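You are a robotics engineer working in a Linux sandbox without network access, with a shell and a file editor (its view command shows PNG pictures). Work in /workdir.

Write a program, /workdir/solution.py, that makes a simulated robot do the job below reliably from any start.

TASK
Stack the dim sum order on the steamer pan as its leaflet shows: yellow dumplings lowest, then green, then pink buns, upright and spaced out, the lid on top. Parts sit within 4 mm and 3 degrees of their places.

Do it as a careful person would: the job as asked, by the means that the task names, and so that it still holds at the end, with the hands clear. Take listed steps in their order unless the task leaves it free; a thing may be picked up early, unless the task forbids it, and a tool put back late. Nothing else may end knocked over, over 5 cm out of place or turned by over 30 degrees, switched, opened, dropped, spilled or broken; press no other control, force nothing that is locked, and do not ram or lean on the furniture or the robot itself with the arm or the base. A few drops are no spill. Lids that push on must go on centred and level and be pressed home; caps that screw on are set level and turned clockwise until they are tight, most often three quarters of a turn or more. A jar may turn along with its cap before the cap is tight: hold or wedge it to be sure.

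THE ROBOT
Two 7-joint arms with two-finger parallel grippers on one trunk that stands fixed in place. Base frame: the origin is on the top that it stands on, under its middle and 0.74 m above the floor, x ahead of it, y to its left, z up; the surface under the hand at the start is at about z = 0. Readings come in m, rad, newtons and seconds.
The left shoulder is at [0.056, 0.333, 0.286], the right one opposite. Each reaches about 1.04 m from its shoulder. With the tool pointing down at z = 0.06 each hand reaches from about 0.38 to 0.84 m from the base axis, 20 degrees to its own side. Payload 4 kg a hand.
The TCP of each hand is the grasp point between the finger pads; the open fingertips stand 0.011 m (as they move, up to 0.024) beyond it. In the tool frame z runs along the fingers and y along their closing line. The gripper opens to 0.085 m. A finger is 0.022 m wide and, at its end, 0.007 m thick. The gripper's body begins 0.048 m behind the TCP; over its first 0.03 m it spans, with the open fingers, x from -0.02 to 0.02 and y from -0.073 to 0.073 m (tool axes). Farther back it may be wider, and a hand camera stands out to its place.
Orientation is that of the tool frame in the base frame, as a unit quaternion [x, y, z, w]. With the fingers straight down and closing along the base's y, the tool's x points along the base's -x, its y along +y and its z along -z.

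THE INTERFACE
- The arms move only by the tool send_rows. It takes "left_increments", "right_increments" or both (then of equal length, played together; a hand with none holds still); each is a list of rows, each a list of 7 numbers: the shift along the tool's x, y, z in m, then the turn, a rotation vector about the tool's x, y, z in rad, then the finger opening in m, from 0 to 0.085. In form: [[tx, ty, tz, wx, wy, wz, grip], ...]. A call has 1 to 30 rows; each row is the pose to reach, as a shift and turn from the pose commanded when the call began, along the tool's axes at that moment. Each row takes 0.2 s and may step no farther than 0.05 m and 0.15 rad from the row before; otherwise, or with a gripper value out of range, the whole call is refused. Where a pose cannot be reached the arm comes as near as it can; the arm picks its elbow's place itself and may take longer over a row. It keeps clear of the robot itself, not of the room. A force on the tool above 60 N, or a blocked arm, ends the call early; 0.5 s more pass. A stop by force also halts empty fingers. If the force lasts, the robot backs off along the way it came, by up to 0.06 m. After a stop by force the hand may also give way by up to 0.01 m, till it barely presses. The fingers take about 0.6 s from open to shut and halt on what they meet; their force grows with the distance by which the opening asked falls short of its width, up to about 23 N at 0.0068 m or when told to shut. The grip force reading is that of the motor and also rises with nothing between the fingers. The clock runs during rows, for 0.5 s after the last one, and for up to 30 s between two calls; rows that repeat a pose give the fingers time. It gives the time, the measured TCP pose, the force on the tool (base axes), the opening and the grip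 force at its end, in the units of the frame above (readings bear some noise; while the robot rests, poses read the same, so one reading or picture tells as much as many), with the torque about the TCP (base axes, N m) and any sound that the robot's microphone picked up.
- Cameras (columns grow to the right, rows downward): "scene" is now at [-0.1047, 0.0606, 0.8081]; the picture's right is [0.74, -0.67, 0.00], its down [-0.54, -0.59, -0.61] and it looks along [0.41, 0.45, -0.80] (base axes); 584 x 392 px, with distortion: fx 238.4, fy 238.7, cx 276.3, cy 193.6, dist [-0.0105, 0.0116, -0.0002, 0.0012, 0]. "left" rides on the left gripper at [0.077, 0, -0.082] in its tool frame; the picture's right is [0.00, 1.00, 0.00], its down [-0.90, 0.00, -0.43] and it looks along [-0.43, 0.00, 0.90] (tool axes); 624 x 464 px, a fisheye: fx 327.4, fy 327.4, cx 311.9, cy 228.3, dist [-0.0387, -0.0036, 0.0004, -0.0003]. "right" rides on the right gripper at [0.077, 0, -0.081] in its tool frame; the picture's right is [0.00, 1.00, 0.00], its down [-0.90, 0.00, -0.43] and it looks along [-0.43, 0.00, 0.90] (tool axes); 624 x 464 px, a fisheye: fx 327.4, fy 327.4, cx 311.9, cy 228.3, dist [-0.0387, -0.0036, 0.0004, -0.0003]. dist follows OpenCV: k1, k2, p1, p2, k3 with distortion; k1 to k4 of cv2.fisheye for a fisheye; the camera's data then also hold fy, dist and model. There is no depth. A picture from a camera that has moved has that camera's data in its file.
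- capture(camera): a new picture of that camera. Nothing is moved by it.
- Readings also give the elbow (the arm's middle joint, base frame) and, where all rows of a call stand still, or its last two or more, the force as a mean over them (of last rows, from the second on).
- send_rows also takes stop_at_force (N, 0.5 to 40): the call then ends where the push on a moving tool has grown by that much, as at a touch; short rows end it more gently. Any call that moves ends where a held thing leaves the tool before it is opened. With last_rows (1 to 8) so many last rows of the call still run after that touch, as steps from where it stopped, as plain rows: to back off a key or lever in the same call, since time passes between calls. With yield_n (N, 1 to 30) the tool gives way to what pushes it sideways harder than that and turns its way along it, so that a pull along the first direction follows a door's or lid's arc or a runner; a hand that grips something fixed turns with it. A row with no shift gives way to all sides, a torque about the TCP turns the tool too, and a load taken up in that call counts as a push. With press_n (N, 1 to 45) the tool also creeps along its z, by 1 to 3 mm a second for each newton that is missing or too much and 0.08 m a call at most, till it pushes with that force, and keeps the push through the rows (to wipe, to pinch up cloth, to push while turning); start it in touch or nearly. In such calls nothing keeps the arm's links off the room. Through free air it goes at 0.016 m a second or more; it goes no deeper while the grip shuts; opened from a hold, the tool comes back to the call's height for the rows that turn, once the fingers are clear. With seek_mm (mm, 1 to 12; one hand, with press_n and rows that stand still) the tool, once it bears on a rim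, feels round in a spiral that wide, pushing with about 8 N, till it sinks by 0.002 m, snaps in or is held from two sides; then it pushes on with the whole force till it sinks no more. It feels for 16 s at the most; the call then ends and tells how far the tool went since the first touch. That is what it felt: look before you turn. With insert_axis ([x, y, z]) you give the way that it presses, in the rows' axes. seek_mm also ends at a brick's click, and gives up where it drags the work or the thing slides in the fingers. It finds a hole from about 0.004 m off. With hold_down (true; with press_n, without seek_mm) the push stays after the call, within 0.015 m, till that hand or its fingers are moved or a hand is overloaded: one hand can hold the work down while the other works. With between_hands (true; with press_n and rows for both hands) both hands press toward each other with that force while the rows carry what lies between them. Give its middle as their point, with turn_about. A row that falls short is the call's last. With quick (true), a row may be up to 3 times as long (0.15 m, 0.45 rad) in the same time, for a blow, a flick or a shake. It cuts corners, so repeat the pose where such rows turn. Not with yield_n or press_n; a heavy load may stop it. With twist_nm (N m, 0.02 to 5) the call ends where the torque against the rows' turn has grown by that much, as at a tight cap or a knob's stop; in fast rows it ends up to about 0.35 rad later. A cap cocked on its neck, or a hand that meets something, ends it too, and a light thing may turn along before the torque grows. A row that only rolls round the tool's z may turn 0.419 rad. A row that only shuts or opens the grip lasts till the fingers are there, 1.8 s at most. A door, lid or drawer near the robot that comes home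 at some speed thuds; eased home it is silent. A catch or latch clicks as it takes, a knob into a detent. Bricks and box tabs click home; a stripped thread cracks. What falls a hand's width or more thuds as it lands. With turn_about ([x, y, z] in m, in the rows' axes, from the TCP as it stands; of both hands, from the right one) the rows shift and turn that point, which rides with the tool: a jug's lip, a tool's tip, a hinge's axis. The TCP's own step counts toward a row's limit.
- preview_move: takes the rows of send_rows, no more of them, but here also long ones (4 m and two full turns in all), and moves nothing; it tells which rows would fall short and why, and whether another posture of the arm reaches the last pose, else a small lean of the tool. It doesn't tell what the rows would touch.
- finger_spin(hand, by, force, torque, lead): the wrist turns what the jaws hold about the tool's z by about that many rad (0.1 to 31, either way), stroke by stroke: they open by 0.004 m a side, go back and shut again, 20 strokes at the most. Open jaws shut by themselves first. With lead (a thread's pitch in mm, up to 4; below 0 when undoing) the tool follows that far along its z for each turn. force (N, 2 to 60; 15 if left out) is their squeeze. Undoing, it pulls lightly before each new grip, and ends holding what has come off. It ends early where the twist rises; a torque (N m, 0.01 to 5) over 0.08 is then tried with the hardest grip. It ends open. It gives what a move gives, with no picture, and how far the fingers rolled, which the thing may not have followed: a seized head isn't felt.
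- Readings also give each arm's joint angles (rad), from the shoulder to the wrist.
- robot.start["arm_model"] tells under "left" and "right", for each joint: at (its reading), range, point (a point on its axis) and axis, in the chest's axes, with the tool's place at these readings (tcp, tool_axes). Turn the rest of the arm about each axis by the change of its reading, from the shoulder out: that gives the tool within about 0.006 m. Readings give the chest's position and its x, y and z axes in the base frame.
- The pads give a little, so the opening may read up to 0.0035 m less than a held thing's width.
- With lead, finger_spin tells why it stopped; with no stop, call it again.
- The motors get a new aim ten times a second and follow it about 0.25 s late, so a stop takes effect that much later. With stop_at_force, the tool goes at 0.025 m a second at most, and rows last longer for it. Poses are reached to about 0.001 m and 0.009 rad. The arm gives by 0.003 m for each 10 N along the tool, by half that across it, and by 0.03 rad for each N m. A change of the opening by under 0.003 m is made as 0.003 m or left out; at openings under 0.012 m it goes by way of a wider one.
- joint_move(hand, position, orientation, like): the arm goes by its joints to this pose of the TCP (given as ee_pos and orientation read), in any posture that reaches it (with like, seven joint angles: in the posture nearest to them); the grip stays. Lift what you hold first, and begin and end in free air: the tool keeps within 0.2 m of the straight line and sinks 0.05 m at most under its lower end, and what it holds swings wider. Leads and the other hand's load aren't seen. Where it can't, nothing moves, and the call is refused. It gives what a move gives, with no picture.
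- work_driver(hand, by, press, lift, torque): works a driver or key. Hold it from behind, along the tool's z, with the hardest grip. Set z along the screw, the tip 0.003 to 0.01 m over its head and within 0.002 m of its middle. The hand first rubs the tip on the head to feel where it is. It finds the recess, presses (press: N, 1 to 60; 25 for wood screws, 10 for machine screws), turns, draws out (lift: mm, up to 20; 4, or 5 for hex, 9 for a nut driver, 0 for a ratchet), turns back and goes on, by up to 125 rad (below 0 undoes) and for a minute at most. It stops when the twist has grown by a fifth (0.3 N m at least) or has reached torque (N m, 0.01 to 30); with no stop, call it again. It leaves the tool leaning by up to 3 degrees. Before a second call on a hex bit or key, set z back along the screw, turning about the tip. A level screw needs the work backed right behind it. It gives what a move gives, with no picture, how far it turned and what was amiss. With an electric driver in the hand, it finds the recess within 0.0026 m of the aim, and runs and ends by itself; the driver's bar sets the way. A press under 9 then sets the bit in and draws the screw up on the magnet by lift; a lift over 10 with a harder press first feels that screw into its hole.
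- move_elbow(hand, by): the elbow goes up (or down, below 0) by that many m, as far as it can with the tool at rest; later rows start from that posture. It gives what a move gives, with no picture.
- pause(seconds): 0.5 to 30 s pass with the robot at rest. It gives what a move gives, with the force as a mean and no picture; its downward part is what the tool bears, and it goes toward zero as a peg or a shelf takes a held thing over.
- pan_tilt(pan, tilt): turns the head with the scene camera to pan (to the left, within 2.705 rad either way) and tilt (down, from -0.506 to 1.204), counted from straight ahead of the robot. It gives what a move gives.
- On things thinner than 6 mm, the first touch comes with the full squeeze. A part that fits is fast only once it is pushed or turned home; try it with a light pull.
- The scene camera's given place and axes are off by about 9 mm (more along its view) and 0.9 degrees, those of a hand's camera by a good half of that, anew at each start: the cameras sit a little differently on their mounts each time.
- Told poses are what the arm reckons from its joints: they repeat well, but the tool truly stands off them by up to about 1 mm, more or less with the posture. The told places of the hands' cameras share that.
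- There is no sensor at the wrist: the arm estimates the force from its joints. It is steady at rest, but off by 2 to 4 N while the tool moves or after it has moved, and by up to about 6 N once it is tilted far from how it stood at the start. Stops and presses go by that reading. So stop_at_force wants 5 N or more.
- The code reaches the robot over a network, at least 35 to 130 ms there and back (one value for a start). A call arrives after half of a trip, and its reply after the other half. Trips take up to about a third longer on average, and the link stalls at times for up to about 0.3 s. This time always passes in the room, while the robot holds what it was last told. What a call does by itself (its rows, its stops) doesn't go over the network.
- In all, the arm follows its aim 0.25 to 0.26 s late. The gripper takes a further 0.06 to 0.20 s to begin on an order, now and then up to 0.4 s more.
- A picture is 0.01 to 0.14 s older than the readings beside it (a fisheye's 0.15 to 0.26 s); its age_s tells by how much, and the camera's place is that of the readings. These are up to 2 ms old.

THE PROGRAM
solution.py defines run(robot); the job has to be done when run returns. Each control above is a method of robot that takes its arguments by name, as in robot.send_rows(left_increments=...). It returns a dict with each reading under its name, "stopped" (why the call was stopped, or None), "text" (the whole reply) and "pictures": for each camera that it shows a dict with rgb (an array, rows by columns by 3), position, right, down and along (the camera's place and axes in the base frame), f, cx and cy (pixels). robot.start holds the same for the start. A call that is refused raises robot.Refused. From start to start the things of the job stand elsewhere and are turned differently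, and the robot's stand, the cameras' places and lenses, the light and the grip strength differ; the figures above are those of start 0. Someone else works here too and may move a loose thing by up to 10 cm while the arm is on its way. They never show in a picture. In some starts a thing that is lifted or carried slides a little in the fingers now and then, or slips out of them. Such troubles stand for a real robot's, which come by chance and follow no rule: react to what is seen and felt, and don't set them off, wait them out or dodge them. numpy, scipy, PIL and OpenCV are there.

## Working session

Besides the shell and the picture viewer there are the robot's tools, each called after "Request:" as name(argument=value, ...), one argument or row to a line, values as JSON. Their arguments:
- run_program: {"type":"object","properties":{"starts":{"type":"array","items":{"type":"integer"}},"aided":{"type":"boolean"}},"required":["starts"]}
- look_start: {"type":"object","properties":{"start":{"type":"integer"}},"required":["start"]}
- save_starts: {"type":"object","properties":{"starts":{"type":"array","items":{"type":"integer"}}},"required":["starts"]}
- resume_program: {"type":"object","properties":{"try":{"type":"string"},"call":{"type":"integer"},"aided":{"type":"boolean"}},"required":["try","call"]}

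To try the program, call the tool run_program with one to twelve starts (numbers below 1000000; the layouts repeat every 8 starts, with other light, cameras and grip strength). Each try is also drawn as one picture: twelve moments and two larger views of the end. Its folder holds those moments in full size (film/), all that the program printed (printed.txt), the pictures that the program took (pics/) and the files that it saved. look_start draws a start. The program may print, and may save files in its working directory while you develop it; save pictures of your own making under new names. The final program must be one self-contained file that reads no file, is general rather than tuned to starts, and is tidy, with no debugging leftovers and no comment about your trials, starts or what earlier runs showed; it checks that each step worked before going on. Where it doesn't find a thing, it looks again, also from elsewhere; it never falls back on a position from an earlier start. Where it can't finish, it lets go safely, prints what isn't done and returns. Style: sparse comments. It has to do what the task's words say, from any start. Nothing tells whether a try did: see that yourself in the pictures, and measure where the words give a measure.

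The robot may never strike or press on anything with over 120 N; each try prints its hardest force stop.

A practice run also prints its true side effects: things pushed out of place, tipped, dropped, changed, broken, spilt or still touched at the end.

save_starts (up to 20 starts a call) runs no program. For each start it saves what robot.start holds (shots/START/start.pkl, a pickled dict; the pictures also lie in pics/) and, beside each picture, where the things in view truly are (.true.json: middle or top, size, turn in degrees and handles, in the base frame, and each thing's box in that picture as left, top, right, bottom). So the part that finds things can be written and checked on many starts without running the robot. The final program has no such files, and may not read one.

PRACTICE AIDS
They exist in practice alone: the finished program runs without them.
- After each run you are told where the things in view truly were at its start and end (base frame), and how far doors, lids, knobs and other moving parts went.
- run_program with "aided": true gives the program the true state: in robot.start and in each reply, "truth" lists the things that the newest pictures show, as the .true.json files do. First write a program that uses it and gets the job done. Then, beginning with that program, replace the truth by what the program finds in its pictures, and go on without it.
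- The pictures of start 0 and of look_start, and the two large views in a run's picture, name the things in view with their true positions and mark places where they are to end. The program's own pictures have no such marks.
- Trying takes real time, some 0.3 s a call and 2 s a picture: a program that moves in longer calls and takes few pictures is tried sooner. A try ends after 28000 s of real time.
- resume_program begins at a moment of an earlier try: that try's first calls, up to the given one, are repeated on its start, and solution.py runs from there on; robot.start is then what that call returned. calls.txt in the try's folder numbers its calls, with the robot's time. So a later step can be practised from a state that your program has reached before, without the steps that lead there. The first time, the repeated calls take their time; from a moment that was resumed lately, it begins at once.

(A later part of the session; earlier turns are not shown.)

```bash
cd /workdir; cat b.sh; wc -l src/*.py; cat src/m.py
```

```text
#!/bin/bash
cd /workdir; cat src/v0.py src/v1.py src/v2.py src/v3.py src/m.py src/j.py > clean.py
if [ "$1" = final ]; then cp clean.py solution.py; else cat clean.py src/dbg.py $1 > solution.py; fi
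python3 -m py_compile solution.py && python3 -m pyflakes clean.py 2>/dev/null
   72 src/dbg.py
   45 src/fallen.py
  635 src/j.py
  207 src/m.py
  132 src/v0.py
  109 src/v1.py
  212 src/v2.py
   57 src/v3.py
 1469 total


HIGH = 0.35


class Trouble(Exception):
    pass


def level(yaw):
    """Tool axes with the fingers straight down and the tool's x toward yaw."""
    x = heading(yaw)
    down = np.broadcast_to(-UP, x.shape)
    return np.stack([x, np.cross(down, x), down], -1)


def pose(yaw, tilt=0.0):
    """As level, with the fingertips leaning by tilt toward the tool's x."""
    tilt = np.asarray(tilt, float)
    return level(yaw) @ turn(np.stack([0 * tilt, tilt, 0 * tilt], -1))


def swing(start, end):
    """The shortest rotation vector from one direction to another."""
    axis = np.cross(start, end)
    size = np.linalg.norm(axis)
    return axis / max(size, 1e-9) * np.arctan2(size, np.dot(start, end))


def yaw_and_lean(axes):
    lean = swing(-UP, axes[:, 2])
    upright = turn(-lean) @ axes
    return bearing(upright[:, 0]), upright.T @ lean


def fingertip(opening):
    """How far the fingertips stand beyond the TCP."""
    return np.sqrt(0.057 ** 2 - (opening / 2 - 0.005) ** 2) - 0.0325


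def hand_balls(opening):
    """Balls (x, y, z, radius) that fill the hand, in the tool frame."""
    gap, tip = opening / 2, fingertip(opening)
    finger = [(x, gap + r, tip - back, r) for x in (-0.007, 0.007)
              for back, r in ((0.004, 0.004), (0.014, 0.0045), (0.026, 0.007))]
    finger += [(0, gap + 0.01, tip - 0.045, 0.016), (0, 0.03 + 0.55 * gap, -0.06, 0.021)]
    body = [(0, 0, -0.1, 0.045), (0, 0, -0.17, 0.048), (0, 0, -0.25, 0.048), (0.08, 0, -0.097, 0.03)]
    return np.array(finger + [(x, -y, z, r) for x, y, z, r in finger] + body)


def clearance(positions, axes, balls, solids):
    """The least distance from the balls to the solids, for each pose."""
    if not len(solids):
        return np.ones(len(positions))
    x, y, inner, outer, top = np.array(solids).T
    centres = (positions[:, None] + balls[:, :3] @ np.swapaxes(axes, -1, -2))[..., None, :]
    away = np.hypot(centres[..., 0] - x, centres[..., 1] - y)
    beside, above = np.maximum(away - outer, inner - away), centres[..., 2] - top
    gap = np.hypot(np.maximum(beside, 0), np.maximum(above, 0)) + np.minimum(np.maximum(beside, above), 0)
    return (gap - balls[:, 3:]).min((1, 2))


class Arm:
    UPPER, FORE, HAND = 0.421, 0.314, 0.3095

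    def __init__(self, robot, side, state):
        self.robot, self.side, self.state = robot, side, state
        self.sign = 1 if side == 'left' else -1
        self.shoulder = np.array(state['chest position']) + [0.056, 0.333 * self.sign, 0]
        self.grip = min(self.reading('opening'), 0.085)
        self.gain = self.mount = self.slipped_at = None

    def reading(self, name):
        return self.state[f'{self.side}_{name}']

    @property
    def position(self):
        return np.array(self.reading('ee_pos'))

    @property
    def axes(self):
        return Rotation.from_quat(self.reading('orientation')).as_matrix()

    def posture(self, positions, axes):
        """Stretch of the arm, its elbow's highest place, and the wrist's bend and twist there."""
        line = positions - self.HAND * axes[..., 2] - self.shoulder
        stretch = np.linalg.norm(line, axis=-1, keepdims=True)
        line = line / stretch
        above = UP - line * line[..., 2:]
        above /= np.linalg.norm(above, axis=-1, keepdims=True)
        along = np.minimum((self.UPPER ** 2 + stretch ** 2 - self.FORE ** 2) / (2 * stretch), self.UPPER)
        elbow = line * along + above * np.sqrt(self.UPPER ** 2 - along ** 2)
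        forearm = np.einsum('...i,...ij->...j', line * stretch - elbow, axes)
        bend = np.arctan2(np.hypot(forearm[..., 0], forearm[..., 1]), forearm[..., 2])
        return stretch[..., 0], self.shoulder + elbow, bend, np.arctan2(forearm[..., 1], forearm[..., 0])

    def side_of_twist(self):
        return 1 if self.posture(self.position, self.axes)[3] > 0 else -1

    def strain(self, positions, axes):
        """How awkward each pose is for the arm: about 1 if tiring, above 100 if out of reach."""
        stretch, _, bend, twist = self.posture(positions, axes)
        twist = np.abs(twist)
        beyond = (stretch > 0.722) | (stretch < 0.26) | (twist > 2.8) | (bend > 1.95) | (bend < 0.25)
        return (np.maximum(stretch - 0.66, 0) / 0.025) ** 2 + np.maximum(twist - 1.8, 0) ** 2 + 1000.0 * beyond

    def path(self, position, axes, step=0.04):
        """Poses from here to there: round the shoulder, never through the wrist's stop, eased at both ends."""
        ends = []
        for p, r in ((self.position, self.axes), (position, axes)):
            yaw, lean = yaw_and_lean(r)
            ends.append([bearing(p - self.shoulder), flat(p, self.shoulder), p[2], yaw, *lean])
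        first, last = np.array(ends)
        change = last - first
        change[0] = wrap(change[0])
        twisting = float(self.posture(position, axes)[3]) + self.sign * self.reading('joint angles')[6]
        change[3] = change[0] + twisting + wrap(change[3] - change[0] - twisting)
        length = np.linalg.norm([change[0] * max(first[1], last[1]), change[1], change[2]])
        count = max(length / step, np.linalg.norm(change[3:]) / 0.135, 0.01)
        weights = np.ones(int(np.ceil(count)))
        if count > 0.7:
            weights = np.concatenate([[0.3, 0.7], np.ones(max(int(np.ceil(count - 2)), 0)), [0.7, 0.3]])
        way = first + np.cumsum(weights)[:, None] / weights.sum() * change
        positions = self.shoulder * [1, 1, 0] + heading(way[:, 0]) * way[:, 1:2] + way[:, 2:3] * UP
        return positions, level(way[:, 3]) @ turn(way[:, 4:])

    def rows(self, positions, axes):
        shifts = (positions - self.position) @ self.axes
        turns = Rotation.from_matrix(self.axes.T @ axes).as_rotvec()
        return np.column_stack([shifts, turns, np.full(len(shifts), self.grip)]).tolist()

    def send(self, rows, **options):
        self.state.update(self.robot.send_rows(**{f'{self.side}_increments': rows}, **options))
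        stopped = self.state['stopped'] or ''
        if ('limit' in stopped or 'blocked' in stopped) and any(rows[-1][:6]):
            raise Trouble(stopped)
        return stopped

    def go(self, position, axes=None, step=0.04, within=0.0015, wary=False):
        """Moves to the pose; with wary, it gives up and tells so where what is held seems to leave."""
        position, axes = np.array(position, float), self.axes if axes is None else axes
        tries = 0
        while tries < 4:
            miss = np.linalg.norm(position - self.position)
            skew = Rotation.from_matrix(self.axes.T @ axes).magnitude()
            if miss < (within if tries else within / 4) and skew < 8 * within:
                break
            positions, frames = self.path(position, axes, step)
            if 'held thing' in self.send(self.rows(positions[:22], frames[:22])):
                self.slipped_at = self.position
                if wary:
                    return False
            tries += 1 if len(positions) <= 22 and not self.state['stopped'] else 0.25
        if np.linalg.norm(position - self.position) > max(within, 0.004):
            raise Trouble(f'the {self.side} hand cannot reach {np.round(position, 3)}')
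        return True

    def touch(self, position, force, step=0.002):
        """Creeps toward position; tells whether the tool met something."""
        count = int(np.clip(np.ceil(np.linalg.norm(position - self.position) / step), 1, 30))
        positions = np.linspace(self.position, position, count + 1)[1:]
        return 'force' in self.send(self.rows(positions, np.stack([self.axes] * count)), stop_at_force=force)

    def set_grip(self, opening, rows=2):
        self.grip = float(np.clip(opening, 0, 0.085))
        for _ in range(3):
            if not self.send([[0.0] * 6 + [self.grip]] * rows):
                return

    def nudge(self):
        """Shuts the fingers by their least step, which is also their gentlest."""
        before = self.reading('opening')
        for step in (0.0021, 0.0024, 0.0027, 0.003):
            self.grip = before - step
            self.send([[0.0] * 6 + [self.grip]])
            if before - self.reading('opening') > 0.001:
                return

    def unwind(self):
        """Brings the joints back to their plain posture, high up in free air."""
        position, axes = self.position, self.axes
        self.go(at(position, max(position[2], HIGH + 0.02)), within=0.03)
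        like = np.array(self.reading('joint angles'))
        like[:3] = -self.sign * bearing(position - self.shoulder), 0.4, 0.0
        like[4:] = 0.0, abs(like[5]), -self.sign * self.posture(position, axes)[3]
        self.state.update(self.robot.joint_move(hand=self.side, position=self.position.tolist(),
                                                orientation=list(self.reading('orientation')), like=like.tolist()))
        self.go(at(position, self.position[2]), axes, within=0.004)
        self.go(position, axes)

    def raise_elbow(self):
        highest = self.posture(self.position, self.axes)[1]
        if np.linalg.norm(highest - self.reading('elbow')) > 0.07:
            rise = float(highest[2] - self.reading('elbow')[2])
            try:
                self.state.update(self.robot.move_elbow(hand=self.side, by=max(rise, 0) + 0.02))
            except self.robot.Refused:
                pass
        if abs(self.reading('joint angles')[2]) > 1.4:
            self.unwind()

    def view(self):
        self.state.update(self.robot.capture(camera=self.side))
        view = View(self.state['pictures'][self.side], self.gain, self.mount)
        view.hide_fingers(self.position, self.axes, self.reading('opening'))
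        self.gain = view.gain
        return view
```

```bash
cd /workdir; cat src/j.py
```

```text
CAMERA = np.array([0.077, 0.0, -0.082])
YAWS = np.radians(np.arange(0, 360, 7.5))


def grid(*values):
    return [v.ravel() for v in np.meshgrid(*values, indexing='ij')]


class Job:
    def __init__(self, robot):
        self.robot, self.state = robot, dict(robot.start)
        self.arms = [Arm(robot, side, self.state) for side in ('left', 'right')]
        self.arm = None
        self.loose, self.stack = [], []
        self.load = self.origin = None
        self.direction = 0.0
        self.todo, self.again = None, False

    # Moving among the things

    def solids(self, *without):
        return [thing.solid() for thing in self.loose + self.stack if thing not in without]

    def balls(self):
        balls = hand_balls(self.arm.grip)
        return balls if self.load is None else np.concatenate([balls, self.load])

    def outside(self, positions, axes, balls):
        """How far the hand reaches, low down, out of the area that the job's things are seen to fill."""
        solids = np.array(self.solids())
        if not len(solids):
            return np.zeros(len(positions))
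        normals = heading(YAWS[::2])[:, :2]
        border = (solids[:, :2] @ normals.T + solids[:, 3:4]).max(0)
        centres = positions[:, None] + balls[:, :3] @ np.swapaxes(axes, -1, -2)
        out = (centres[..., :2] @ normals.T - border).max(-1) + balls[:, 3] - 0.35 * centres[..., 2]
        return np.maximum(out * (centres[..., 2] - balls[:, 3] < 0.3), 0).max(1)

    def cost(self, positions, axes, balls, solids, room=0.02):
        gap = clearance(positions, axes, balls, solids)
        return (self.arm.strain(positions, axes) + 6 * np.maximum(1 - gap / room, 0) ** 2 + 150 * (gap < 0)
                + (self.outside(positions, axes, balls) / 0.025) ** 2)

    def turning(self, positions, axes):
        now = self.arm.posture(self.arm.position, self.arm.axes)[3]
        return 0.25 * np.abs(self.arm.posture(positions, axes)[3] - now)

    def travel(self, position, axes, step=0.04):
        """Up, across above everything on the way, and down."""
        arm = self.arm
        positions, frames = arm.path(position, axes, 0.015)
        lifts = np.arange(min(position[2], arm.position[2]), 0.5, 0.01)
        needed = min(0.018, *clearance(positions[[0, -1]], frames[[0, -1]], self.balls(), self.solids())) - 0.001
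        high = max(position[2], arm.position[2]) >= HIGH - 0.02
        for lift in lifts:
            raised = np.column_stack([positions[:, :2], np.maximum(positions[:, 2], lift)])
            if clearance(raised, frames, self.balls(), self.solids()).min() >= max(needed, 0.008):
                break
        if high and self.outside(raised, frames, self.balls()).max() > 0 or not self.loose + self.stack:
            lift = max(lift, HIGH - 0.02)
        far = flat(position, arm.position) > 0.03
        arm.go(at(arm.position, max(lift, arm.position[2])), step=step, within=0.008)
        if far and flat(position, arm.shoulder) > flat(arm.position, arm.shoulder):
            arm.raise_elbow()
        if lift > position[2] + 0.002:
            arm.go(at(position, lift), axes, step, within=0.008)
        arm.go(position, axes, step)
        if far:
            arm.raise_elbow()

    def look(self, target, height, twist=None, aside=0.0):
        """A picture of target from about height above it, with open fingers."""
        yaws, tilts, heights = grid(YAWS, np.arange(0, 0.81, 0.1), height + np.array([0, 0.03, 0.06, 0.1]))
        axes = pose(yaws, tilts)
        rays = axes @ [-0.24, aside, 0.97]
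        positions = target + rays / rays[:, 2:] * heights[:, None] - axes @ CAMERA
        cost = self.cost(positions, axes, hand_balls(0.085), self.solids()) + 25 * (heights - height)
        cost += 2 * tilts + 8 * np.maximum(tilts - 0.45, 0)
        if twist is None:
            cost += self.turning(positions, axes)
        else:
            cost += 2 * np.abs(self.arm.posture(positions, axes)[3] - twist)
        best = cost.argmin()
        if cost[best] > 100:
            return None
        if clearance(self.arm.position[None], self.arm.axes[None], hand_balls(0.085), self.solids())[0] < 0.01:
            self.arm.go(self.arm.position + 0.04 * UP, within=0.008)
        self.arm.grip = 0.085
        self.travel(positions[best], axes[best])
        return self.arm.view()

    # Finding the things

    def hints(self):
        """Rough places of the job's things in the head camera's pictures."""
        picture = self.robot.start['pictures']['scene']
        for pan in (0.0, 0.9, -0.9, None):
            view, middle = View(picture), np.array([0.4, 0.0, 0.06])
            rims = [c for shape in (BASKET, PAN) for c in spot_rims(view, shape, middle, 0.75, 0.47, 0.004)]
            if rims:
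                food = [c for kind, c in spot_food(view, at(rims[0], TRAY_FLOOR), 0.75, 0.003) if kind is GREEN]
                return [c for c in rims if flat(c, rims[0]) < 0.45] + food
            if pan is not None:
                self.state.update(self.robot.pan_tilt(pan=pan, tilt=0.95))
                picture = self.robot.capture(camera='scene')['pictures']['scene']
        raise Trouble('no basket or pan is in sight')

    def take_arm(self, arm, places):
        """Swings the other arm away from places and works with this one."""
        other = self.arms[arm is self.arms[0]]
        for each in self.arms:
            each.go(at(each.position, max(HIGH, each.position[2])), within=0.008)
        for angle in np.arange(0.8, 1.7, 0.2):
            spot = at(other.shoulder + 0.42 * heading(other.sign * angle), HIGH + 0.03)
            if all(flat(spot, place) > 0.38 for place in places):
                break
        other.go(spot, level(other.sign * angle), within=0.02)
        other.raise_elbow()
        self.arm = arm

    def note(self, things):
        for thing in things:
            near = 0.025 if isinstance(thing.shape, Dumpling) else 0.1
            if all(flat(thing.centre, part.centre) > 0.08 for part in self.stack):
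                self.loose = [old for old in self.loose if isinstance(old.shape, Dumpling) != (near < 0.1)
                              or flat(old.centre, thing.centre) > near] + [thing]

    def note_view(self, view):
        """Notes what lies below the camera, well in view."""
        half = min(0.9 * view.position[2], 0.36)
        self.note(find_parts(view, view.position, half) + find_food(view, at(view.position, TRAY_FLOOR), half))

    def of_kind(self, shape):
        return [thing for thing in self.loose if thing.shape is shape]

    def missing(self, wanted):
        return [shape.name for shape, count in wanted.items() if len(self.of_kind(shape)) < count]

    def search(self, wanted, places):
        """Pictures from above places, then from farther around, until so many of each shape are known."""
        places, seen, views = [at(p, 0.05) for p in places], [], []
        middle = np.mean(places, axis=0)
        for place in places + [middle + r * heading(a) for r in (0.2, 0.38) for a in YAWS[::6]]:
            if self.missing(wanted) and all(flat(place, old) > 0.12 for old in seen) and place[0] > 0.1:
                seen.append(place)
                view = self.look(place, 0.39)
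                if view:
                    self.note_view(view)
                    views.append(view)
        return views

    def find(self, wanted, places):
        views = self.search(wanted, places)
        if self.missing(wanted):
            raise Trouble('not found: ' + ', '.join(self.missing(wanted)))
        return views

    def clear_leaflet(self, views, middle):
        """Where the leaflet's stand has fallen onto the parts, lifts it off and lays it on the bare top."""
        arm, stand = self.arm, find_stand(views, middle)
        if stand is None:
            return

        def grasp(edge, yaw, way):
            axes = turn(np.pi / 6 * heading(yaw + np.pi / 2)) @ level(yaw + way * np.pi / 2)
            return edge + 0.012 * axes[:, 2], axes

        edge, yaw = stand
        way = min((1, -1), key=lambda way: arm.strain(*grasp(edge, yaw, way)))
        position, axes = grasp(edge, yaw, way)
        ends = [(cost + arm.strain(*grasp(*berth, way)) + 2 * abs(wrap(berth[1] - yaw)), *grasp(*berth, way))
                for cost, *berth in berths(views, arm.shoulder, [(edge + 0.05 * heading(yaw), 0.22), (arm.shoulder, 0.09)])]
        ends = [end[1:] for end in sorted(ends, key=lambda end: end[0]) if end[0] < 100]
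        if not ends or arm.strain(position, axes) > 100:
            raise Trouble('the leaflet lies on the parts and cannot be laid aside')
        print('The leaflet lies on the parts; it is laid aside.')
        arm.grip = 0.06
        self.travel(position - 0.05 * axes[:, 2], axes)
        if arm.touch(position, 10, 0.005):
            raise Trouble('the edge of the leaflet was missed')
        arm.set_grip(0.0, 4)
        self.origin = position, axes, 0.06
        arm.go(position + 0.05 * UP, axes, 0.012, within=0.004)
        outline = (edge + np.linspace(PANEL, np.roll(PANEL, 1, 0), 12).reshape(-1, 3) @ turn(yaw * UP).T - position) @ axes
        balls = np.column_stack([outline, np.full(len(outline), 0.02)])
        columns = [[*each.shoulder[:2], -1, 0.06, 1] for each in self.arms]
        for end, axes in ends:
            above = at(end, arm.position[2])
            if arm.reading('opening') > 0.001 and clearance(*arm.path(above, axes), balls, columns).min() > 0:
                arm.go(above, axes, 0.02, within=0.004)
                arm.go(end + 0.02 * UP, axes, 0.012, within=0.004)
                arm.touch(end - 0.002 * UP, 7)
                self.origin = None
                arm.set_grip(0.06)
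                arm.go(arm.position - 0.06 * axes[:, 2], within=0.008)
                arm.go(at(arm.position, HIGH), within=0.02)
                self.loose = []
                return
        raise Trouble('the leaflet lies on the parts and cannot be laid aside')

    def tune_camera(self, views):
        """Finds the hand camera's mount from these pictures and closer ones of the pan."""
        for _ in range(2):
            way, pan = self.arm.side_of_twist(), self.of_kind(PAN)[0]
            poses = ((0.16, 1.9, 0), (0.22, 0, 0.6), (0.22, 0, -0.6), (0.16, -1.9, 0))
            views += [self.look(pan.centre, height, way * twist, aside) for height, twist, aside in poses]
            views = [view for view in views if view]
            self.arm.mount = calibrate(views)
            if self.arm.mount is not None:
                self.loose = []
                for view in views:
                    view.set_mount(self.arm.mount)
                    self.note_view(view)
                return
            views = [self.look(pan.centre, 0.39)]
        raise Trouble('the hand camera could not be tuned')

    def survey(self):
        self.loose, hints = [], self.hints()
        middle = (np.min(hints, axis=0) + np.max(hints, axis=0)) / 2
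        self.take_arm(min(self.arms, key=lambda arm: max(flat(arm.shoulder, c) for c in hints)), hints)
        wanted = {PAN: 1, BASKET: len(ORDER), LID: 1, **{kind: len(slots) for kind, slots in ORDER}}
        places = [middle] + sorted(hints, key=lambda c: -flat(c, middle))
        views = self.search(wanted, places)
        if self.missing(wanted):
            self.clear_leaflet(views, middle)
            views = self.find(wanted, places)
        self.tune_camera(views[:4])
        self.find(wanted, places)
        # The slats lie along the board, whose x runs from the baskets to the food.
        yaws = np.array([basket.yaw for basket in self.of_kind(BASKET)])
        yaw = yaws[np.abs(wrap(yaws[:, None] - yaws, np.pi)).sum(1).argmin()]
        yaw += np.median(wrap(yaws - yaw, np.pi))
        way = (np.mean([t.centre for t in self.loose if isinstance(t.shape, Dumpling)], axis=0)
               - np.mean([t.centre for t in self.of_kind(BASKET)], axis=0))
        self.direction = yaw if way @ heading(yaw) > 0 else yaw + np.pi
        pan = self.locate_part(PAN, middle)
        pan = self.gauge(PAN, pan.centre) or pan
        self.loose = [thing for thing in self.loose if thing.shape is not PAN]
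        self.stack = [pan]

    def gauge(self, shape, seat):
        """The part at seat, as the mean of two pictures from opposite sides; as first seen if it is not level there."""
        parts, side = [], self.arm.side_of_twist()
        for twist in (1.5 * side, -1.5 * side):
            view = self.look(seat, 0.18, twist)
            part = view and measure_part(view, shape, seat, True, reaches=WIDE)
            if part and abs(part.centre[2] - seat[2]) < 0.0035 and part.axes[2, 2] > np.cos(0.04):
                part = measure_part(view, shape, at(part.centre, seat[2]))
            parts += [part] if part else []
        level_parts = [part for part in parts if part.centre[2] == seat[2]]
        if not level_parts:
            return parts[0] if parts else None
        first, last = level_parts[0], level_parts[-1]
        if flat(first.centre, last.centre) > 0.005:
            return last
        return Thing(shape, (first.centre + last.centre) / 2, first.yaw + wrap(last.yaw - first.yaw, np.pi / 2) / 2)

    def find_top(self, view, half):
        """Measures the top of the stack anew; gives where this picture shows it, or None."""
        top = self.stack[-1]
        for guess in [top.centre] + spot_rims(view, top.shape, top.centre, half):
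            fit = Fit(view, top.shape, guess)
            if fit.support > 0.6 and fit.visible > 0.3:
                shift = fit.centre - top.centre
                moved = np.linalg.norm(shift) > 0.004
                for thing in self.stack if moved else [top]:
                    thing.centre = thing.centre + shift * (1 if moved else 0.25 * fit.visible ** 2)
                return fit.centre
        return None

    def look_at_stack(self, twist=None):
        """A close picture of the stack, and by how much it shows things off their places."""
        for height in (0.18, 0.3, 0.18):
            old = self.stack[-1].centre
            view = self.look(old, height, twist)
            seen = self.find_top(view, 0.13) if view else None
            if seen is not None and flat(seen, old) < 0.03 and height < 0.2:
                return view, seen - self.stack[-1].centre
        raise Trouble('the stack is not in sight')

    # Baskets and lid

    def seat(self, shape):
        """Where the next part's rim belongs: on the top one, as near the pan's axis as the nesting allows."""
        top = self.stack[-1].centre
        inward = at(self.stack[0].centre - top, 0)
        return top + inward * min(1, 0.0013 / (np.linalg.norm(inward) + 1e-9)) + (shape.below - NEST) * UP

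    def locate_part(self, shape, near):
        """The nearest loose part of this shape, freshly measured."""
        for _ in range(4):
            self.find({shape: 1}, [near])
            old = min(self.of_kind(shape), key=lambda thing: flat(thing.centre, near))
< truncated lines 297-348 >
        arm.set_grip(0.0, 3)
        view = arm.view()
        resting, held = (measure_part(view, part.shape, part.centre, loose, part.axes, least=0.45)
                         for loose in (False, True))
        if not (resting and held and 0.003 < arm.reading('opening') < 0.016):
            arm.set_grip(opening)
            arm.go(arm.position + 0.05 * UP)
            return None
        self.origin = arm.position, arm.axes, opening
        turned = wrap(resting.yaw - check.yaw, np.pi / 2)
        pinched = arm.position + turn(turned * UP) @ (part.centre - arm.position)
        part.centre = pinched + arm.axes[:, 0] * ((resting.centre - pinched) @ arm.axes[:, 0]) / 2
        part.yaw += wrap(resting.yaw - part.yaw, np.pi / 2)
        held.yaw = part.yaw + wrap(held.yaw - part.yaw, np.pi / 2)
        return held

    def carry_part(self, part, first):
        """Brings the held part to the stack and seats it; tells whether it stayed in the hand."""
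        arm, shape = self.arm, part.shape
        period = np.pi if shape is BASKET else np.pi / 2

        def in_tool(thing):
            return (thing.centre - arm.position) @ arm.axes, arm.axes.T @ thing.axes, arm.axes.T @ heading(thing.yaw)

        def in_base(centre, axes, line):
            return Thing(shape, arm.position + arm.axes @ centre, bearing(arm.axes @ line), arm.axes @ axes)

        known, seen = in_tool(part), in_tool(first)
        now = known
        ring = np.concatenate([(shape.radius - 0.01) * heading(YAWS[::3]), [[0, 0, 0]]]) - (shape.below - 0.01) * UP
        self.load = np.column_stack([known[0] + ring @ known[1].T, np.full(len(ring), 0.01)])
        arm.go(arm.position + 0.03 * UP, step=0.012, within=0.004)
        for attempt in range(4):
            held = in_base(*now)
            position, axes = self.setting(held, arm.position, arm.axes)
            hovers = self.hovers(held, position, axes)
            hovers = np.concatenate([hovers + lift * UP for lift in (0, 0.02, 0.04, 0.06)])
            cost = self.cost(hovers, np.stack([axes] * len(hovers)), self.balls(), self.solids())
            self.travel(hovers[(cost + 10 * hovers[:, 2]).argmin()], axes, 0.03)
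            view = arm.view()
            expected = in_base(*now)
            last = measure_part(view, shape, expected.centre, True, expected.axes, WIDE, 0.45)
            if arm.reading('opening') < 0.002 or last is None:
                return False
            # The two fits in the hand share their bias, so their difference is how the part slid.
            last.yaw = expected.yaw + wrap(last.yaw - expected.yaw, period)
            centre, frame, line = in_tool(last)
            lean, spin = swing(seen[1][:, 2], frame[:, 2]), swing(seen[2], line)
            slid = np.linalg.norm(centre - seen[0]) > 0.0025 or np.linalg.norm([lean, spin], axis=1).max() > 0.03
            if slid:
                now = known[0] + centre - seen[0], turn(lean) @ known[1], turn(spin) @ known[2]
            view.hide_part(last)
            before = self.stack[-1].centre
            if self.find_top(view, 0.13) is None or flat(before, self.stack[-1].centre) > 0.004:
                continue
            position, axes = self.setting(in_base(*now), arm.position, arm.axes)
            self.travel(position + 0.027 * UP, axes, 0.025)
            arm.go(position + 0.011 * UP, axes, 0.008, within=0.0006)
            # It is let go just short of its seat: a held part drags along what it touches.
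            arm.touch(position + (0.001 if slid else 0.002) * UP, 7)
            if arm.position[2] < position[2] + 0.0045 or attempt == 3:
                return True
            arm.go(position + 0.03 * UP, axes, 0.012)
        raise Trouble('the stack is not in sight')

    def move_part(self, part):
        """Takes part to the stack; tells whether it is there now."""
        first = self.pick_part(part)
        if not first:
            return flat(part.centre, self.stack[0].centre) < 0.05
        self.loose.remove(part)
        placed = self.carry_part(part, first)
        self.load = self.origin = None
        self.arm.set_grip(self.arm.reading('opening') + 0.006)
        self.arm.set_grip(0.022 if part.shape is BASKET else 0.03, 3)
        self.arm.go(self.arm.position + 0.045 * UP, step=0.02, within=0.004)
        return placed

    def stack_part(self, shape):
        there = self.again
        for _ in range(9):
            part = None
            if there:
                seat = self.seat(shape)
                self.loose = [thing for thing in self.loose if flat(thing.centre, seat) > 0.05] + [Thing(shape, seat)]
                part = self.gauge(shape, seat)
                self.loose[-1:] = [part] if part else []
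                if (part and part.centre[2] == seat[2] and flat(part.centre, self.stack[0].centre) < 0.003
                        and abs(wrap(part.yaw - self.direction, np.pi)) < np.radians(2.2)):
                    self.stack.append(self.loose.pop())
                    return
            there = self.move_part(part or self.locate_part(shape, self.stack[0].centre))
        raise Trouble(f'the {shape.name} does not sit in its place')

    # Dumplings

    def slots(self, angles):
        middle = at((self.stack[0].centre + self.stack[-1].centre) / 2, self.stack[-1].centre[2] - SLATS_BELOW_RIM)
        return middle + SLOT_RADIUS * heading(self.direction + np.radians(angles))

    def basket_solids(self, inside):
        top = self.stack[-1].centre
        wall = [top[0], top[1], 0.067, 0.076, top[2]]
        return [thing.solid() for thing in self.loose + inside] + [wall]

    def pinch(self, kind, foot, axes, drop=0.0):
        """TCP positions that hold a dumpling with the fingertips just above its foot."""
        along = axes[..., 2]
        middle, upright = 0.45 * kind.height, -along[..., 2:]
        tip = 0.0035 + 0.011 * np.sqrt(1 - np.minimum(upright, 1) ** 2)
        return foot + (middle + drop) * UP + along * ((middle - tip) / upright - fingertip(kind.width))

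    def plan_dumpling(self, food, slots, inside):
        """The tool's axes at the pick and at the set-down, and the slot's index, with the least cost."""
        kind, tilts = food.shape, np.arange(0, 0.51, 0.05)
        yaws, leans = grid(YAWS, tilts)
        axes = pose(yaws, leans)
        others = [thing for thing in inside if thing is not food]
        around = self.basket_solids(others) if food in inside else self.solids(food)
        picks = self.pinch(kind, food.centre, axes)
        pick = self.cost(picks, axes, hand_balls(kind.width + 0.012), around, 0.008) + self.turning(picks, axes)
        pick = (pick + self.arm.strain(picks + 0.07 * UP, axes)).reshape(len(YAWS), -1)
        places = []
        for slot in slots:
            sets = self.pinch(kind, slot, axes)
            cost = self.cost(sets, axes, hand_balls(kind.width + 0.008), self.basket_solids(others), 0.008)
            places.append(cost + self.arm.strain(sets + 0.07 * UP, axes) + 0.5 * self.turning(sets, axes))
        place = np.reshape(places, (-1, len(tilts)))
        total = pick.min(0) + place.min(0) + 5 * tilts
        best = total.argmin()
        if total[best] > 100:
            raise Trouble(f'a {kind.name} dumpling cannot be reached')
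        index, yaw = divmod(place[:, best].argmin(), len(YAWS))
        return pose(YAWS[pick[:, best].argmin()], tilts[best]), pose(YAWS[yaw], tilts[best]), index

    def holds(self, view, kind, grip, slide=0.006):
        """Whether the picture shows the dumpling between the fingers, give or take a slide."""
        foot = self.arm.position + self.arm.axes @ grip[0]
        for slid in (0, slide):
            fit = Fit(view, kind, foot - slid * UP, (0.005, 0.003, 0.0015), self.arm.axes @ grip[1])
            if fit.support > 0.42 and flat(fit.centre, foot) < 0.003 + slide:
                return True
        return False

    def move_dumpling(self, food, angles, inside, squeeze):
        """Takes food to the best of these slots; tells how it went."""
        arm, kind = self.arm, food.shape
        axes, end_axes, index = self.plan_dumpling(food, self.slots(angles), inside)
        arm.grip = kind.width + 0.012
        rise = 0.075 if food in inside else 0.06
        self.travel(self.pinch(kind, food.centre, axes) + rise * UP, axes)
        view = arm.view()
        fit = Fit(view, kind, food.centre, (0.005, 0.003, 0.0015))
        if food not in inside:
            self.loose.remove(food)
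            self.note(find_food(view, food.centre, 0.13))
        if fit.support < 0.5 or flat(fit.centre, food.centre) > 0.006:
            return 'moved'
        self.loose = [thing for thing in self.loose if flat(thing.centre, fit.centre) > 0.02]
        position = self.pinch(kind, fit.centre, axes)
        entry = position - axes[:, 2] * (kind.height + 0.002)
        arm.go(entry, axes, 0.02, within=0.003)
        check = Fit(arm.view(), kind, fit.centre, (0.005, 0.003, 0.0015))
        if check.support < 0.42 or flat(check.centre, fit.centre) > 0.0025:
            arm.go(entry + 0.03 * UP, within=0.004)
            self.loose += [] if food in inside else [Thing(kind, fit.centre)]
            return 'moved'
        arm.go(position, axes, 0.012, within=0.0007)
        arm.set_grip(kind.width * (1 - squeeze) + 0.006, 1)
        arm.nudge()
        arm.nudge()
        self.origin = position, axes, kind.width + 0.012
        grip = (fit.centre - arm.position) @ arm.axes * [1, 0, 1], arm.axes.T
        arm.go(position + (rise - 0.01) * UP, axes, 0.012, within=0.004)
        if not self.holds(arm.view(), kind, grip):
            self.loose += [] if food in inside else [Thing(kind, fit.centre)]
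            return 'missed'
        self.load = np.array([[*(grip[0] + grip[1] @ UP * kind.radius), kind.radius]])
        for _ in range(3):
            slot = self.slots(angles)[index]
            self.travel(slot - end_axes @ grip[0] + 0.068 * UP, end_axes, 0.03)
            view = arm.view()
            if not self.holds(view, kind, grip):
                return 'lost'
            if self.find_top(view, 0.13) is not None and flat(slot, self.slots(angles)[index]) < 0.004:
                break
        position = self.slots(angles)[index] - end_axes @ grip[0] + 0.0008 * UP
        return 'set' if self.set_down(kind, grip, position, end_axes) else 'lost'

    def set_down(self, kind, grip, position, axes):
        """Lowers the held dumpling and lets go; tells whether it stayed in the fingers until then."""
        arm, held = self.arm, True
        near = position - axes[:, 2] * 0.012
        for goal, step, within in ((near + 0.026 * UP, 0.015, 0.003), (near, 0.015, 0.0007), (position, 0.005, 0.001)):
            while held:
                arrived = arm.go(goal, axes, step, within, wary=True)
                if not arrived or within > 0.002:
                    held = self.holds(arm.view(), kind, grip, min(arm.position[2] - position[2], 0.012) / 2)
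                if arrived:
                    break
        arm.set_grip(kind.width + 0.008)
        arm.go(near + 0.055 * UP, axes, 0.015, within=0.004)
        return held

    def look_inside(self, kind, angles, count):
        """The dumplings that stand in the top basket; looks from more sides if they are fewer than count."""
        inside = []
        for twist in (None, 0.0, 1.8, -1.8):
            view, bias = self.look_at_stack(twist)
            floor = self.stack[-1].centre - SLATS_BELOW_RIM * UP
            for thing in find_food(view, floor, 0.07, [(kind, slot) for slot in self.slots(angles)], 0.45):
                thing.centre -= bias
                if flat(thing.centre, floor) < 0.06 and all(flat(thing.centre, t.centre) > 0.02 for t in inside):
                    inside.append(thing)
            if len(inside) >= count:
                break
        return inside

    def fill(self, kind, angles):
        angles, squeeze = np.array(angles), 0.065
        inside = self.look_inside(kind, angles, len(angles)) if self.again else []
        for _ in range(3 * len(angles) + 8):
            slots = self.slots(angles)
            gaps = np.array([[flat(food.centre, slot) for slot in slots] for food in inside]).reshape(-1, len(slots))
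            free = ~(gaps < 0.0023).any(0)
            if not free.any():
                return
            strays = [food for food, gap in zip(inside, gaps) if gap.min() >= 0.0023]
            if strays:
                food = strays[0]
                free = np.arange(len(slots)) == np.argmin([flat(food.centre, s) for s in slots] + 1.0 * ~free)
            else:
                self.find({kind: 1}, [thing.centre for thing in self.loose] + [slots[0]])
                nearest = sorted(self.of_kind(kind), key=lambda thing: flat(thing.centre, slots[0]))[:free.sum()]
                food = max(nearest, key=lambda thing: flat(thing.centre, self.arm.shoulder))
            outcome = self.move_dumpling(food, angles[free], inside, squeeze)
            self.load = self.origin = None
            squeeze = min(squeeze + 0.012, 0.1) if outcome == 'missed' else 0.065
            if outcome in ('set', 'lost') or strays:
                inside = self.look_inside(kind, angles, len(inside) + (outcome == 'set' and not strays))
        raise Trouble(f'the {kind.name} dumplings are not all in their places')

    # The whole job

    def attempt(self, todo, step, *arguments):
        """Does a step; after trouble, begins it anew from what is then seen."""
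        self.todo = todo
        for self.again in (False, True):
            try:
                return step(*arguments)
            except (Trouble, self.robot.Refused) as trouble:
                print(f'Trying again: {trouble}')
                self.withdraw()
                if self.arm:
                    self.arm.unwind()
        return step(*arguments)

    def work(self):
        self.attempt('the whole order', self.survey)
        for number, (kind, angles) in enumerate(ORDER, 1):
            self.attempt(f'basket {number} and all above it', self.stack_part, BASKET)
            self.attempt(f'the {kind.name} dumplings and all above them', self.fill, kind, angles)
        self.attempt('the lid', self.stack_part, LID)

    def withdraw(self):
        """Puts back what the hand still holds and raises it."""
        if self.origin:
            position, axes, opening = self.origin
            self.travel(position + 0.03 * UP, axes, 0.025)
            self.arm.touch(position, 6)
            self.arm.set_grip(opening)
            self.load = self.origin = None
        if self.arm:
            self.arm.go(at(self.arm.position, max(self.arm.position[2], HIGH)), within=0.02)


def run(robot):
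    job = Job(robot)
    try:
        job.work()
        print('The order is stacked.')
    except (Trouble, robot.Refused) as trouble:
        print(f'Not done: {job.todo} ({trouble}).')
    try:
        job.withdraw()
    except (Trouble, robot.Refused):
        print('The hand could not be raised.')
```

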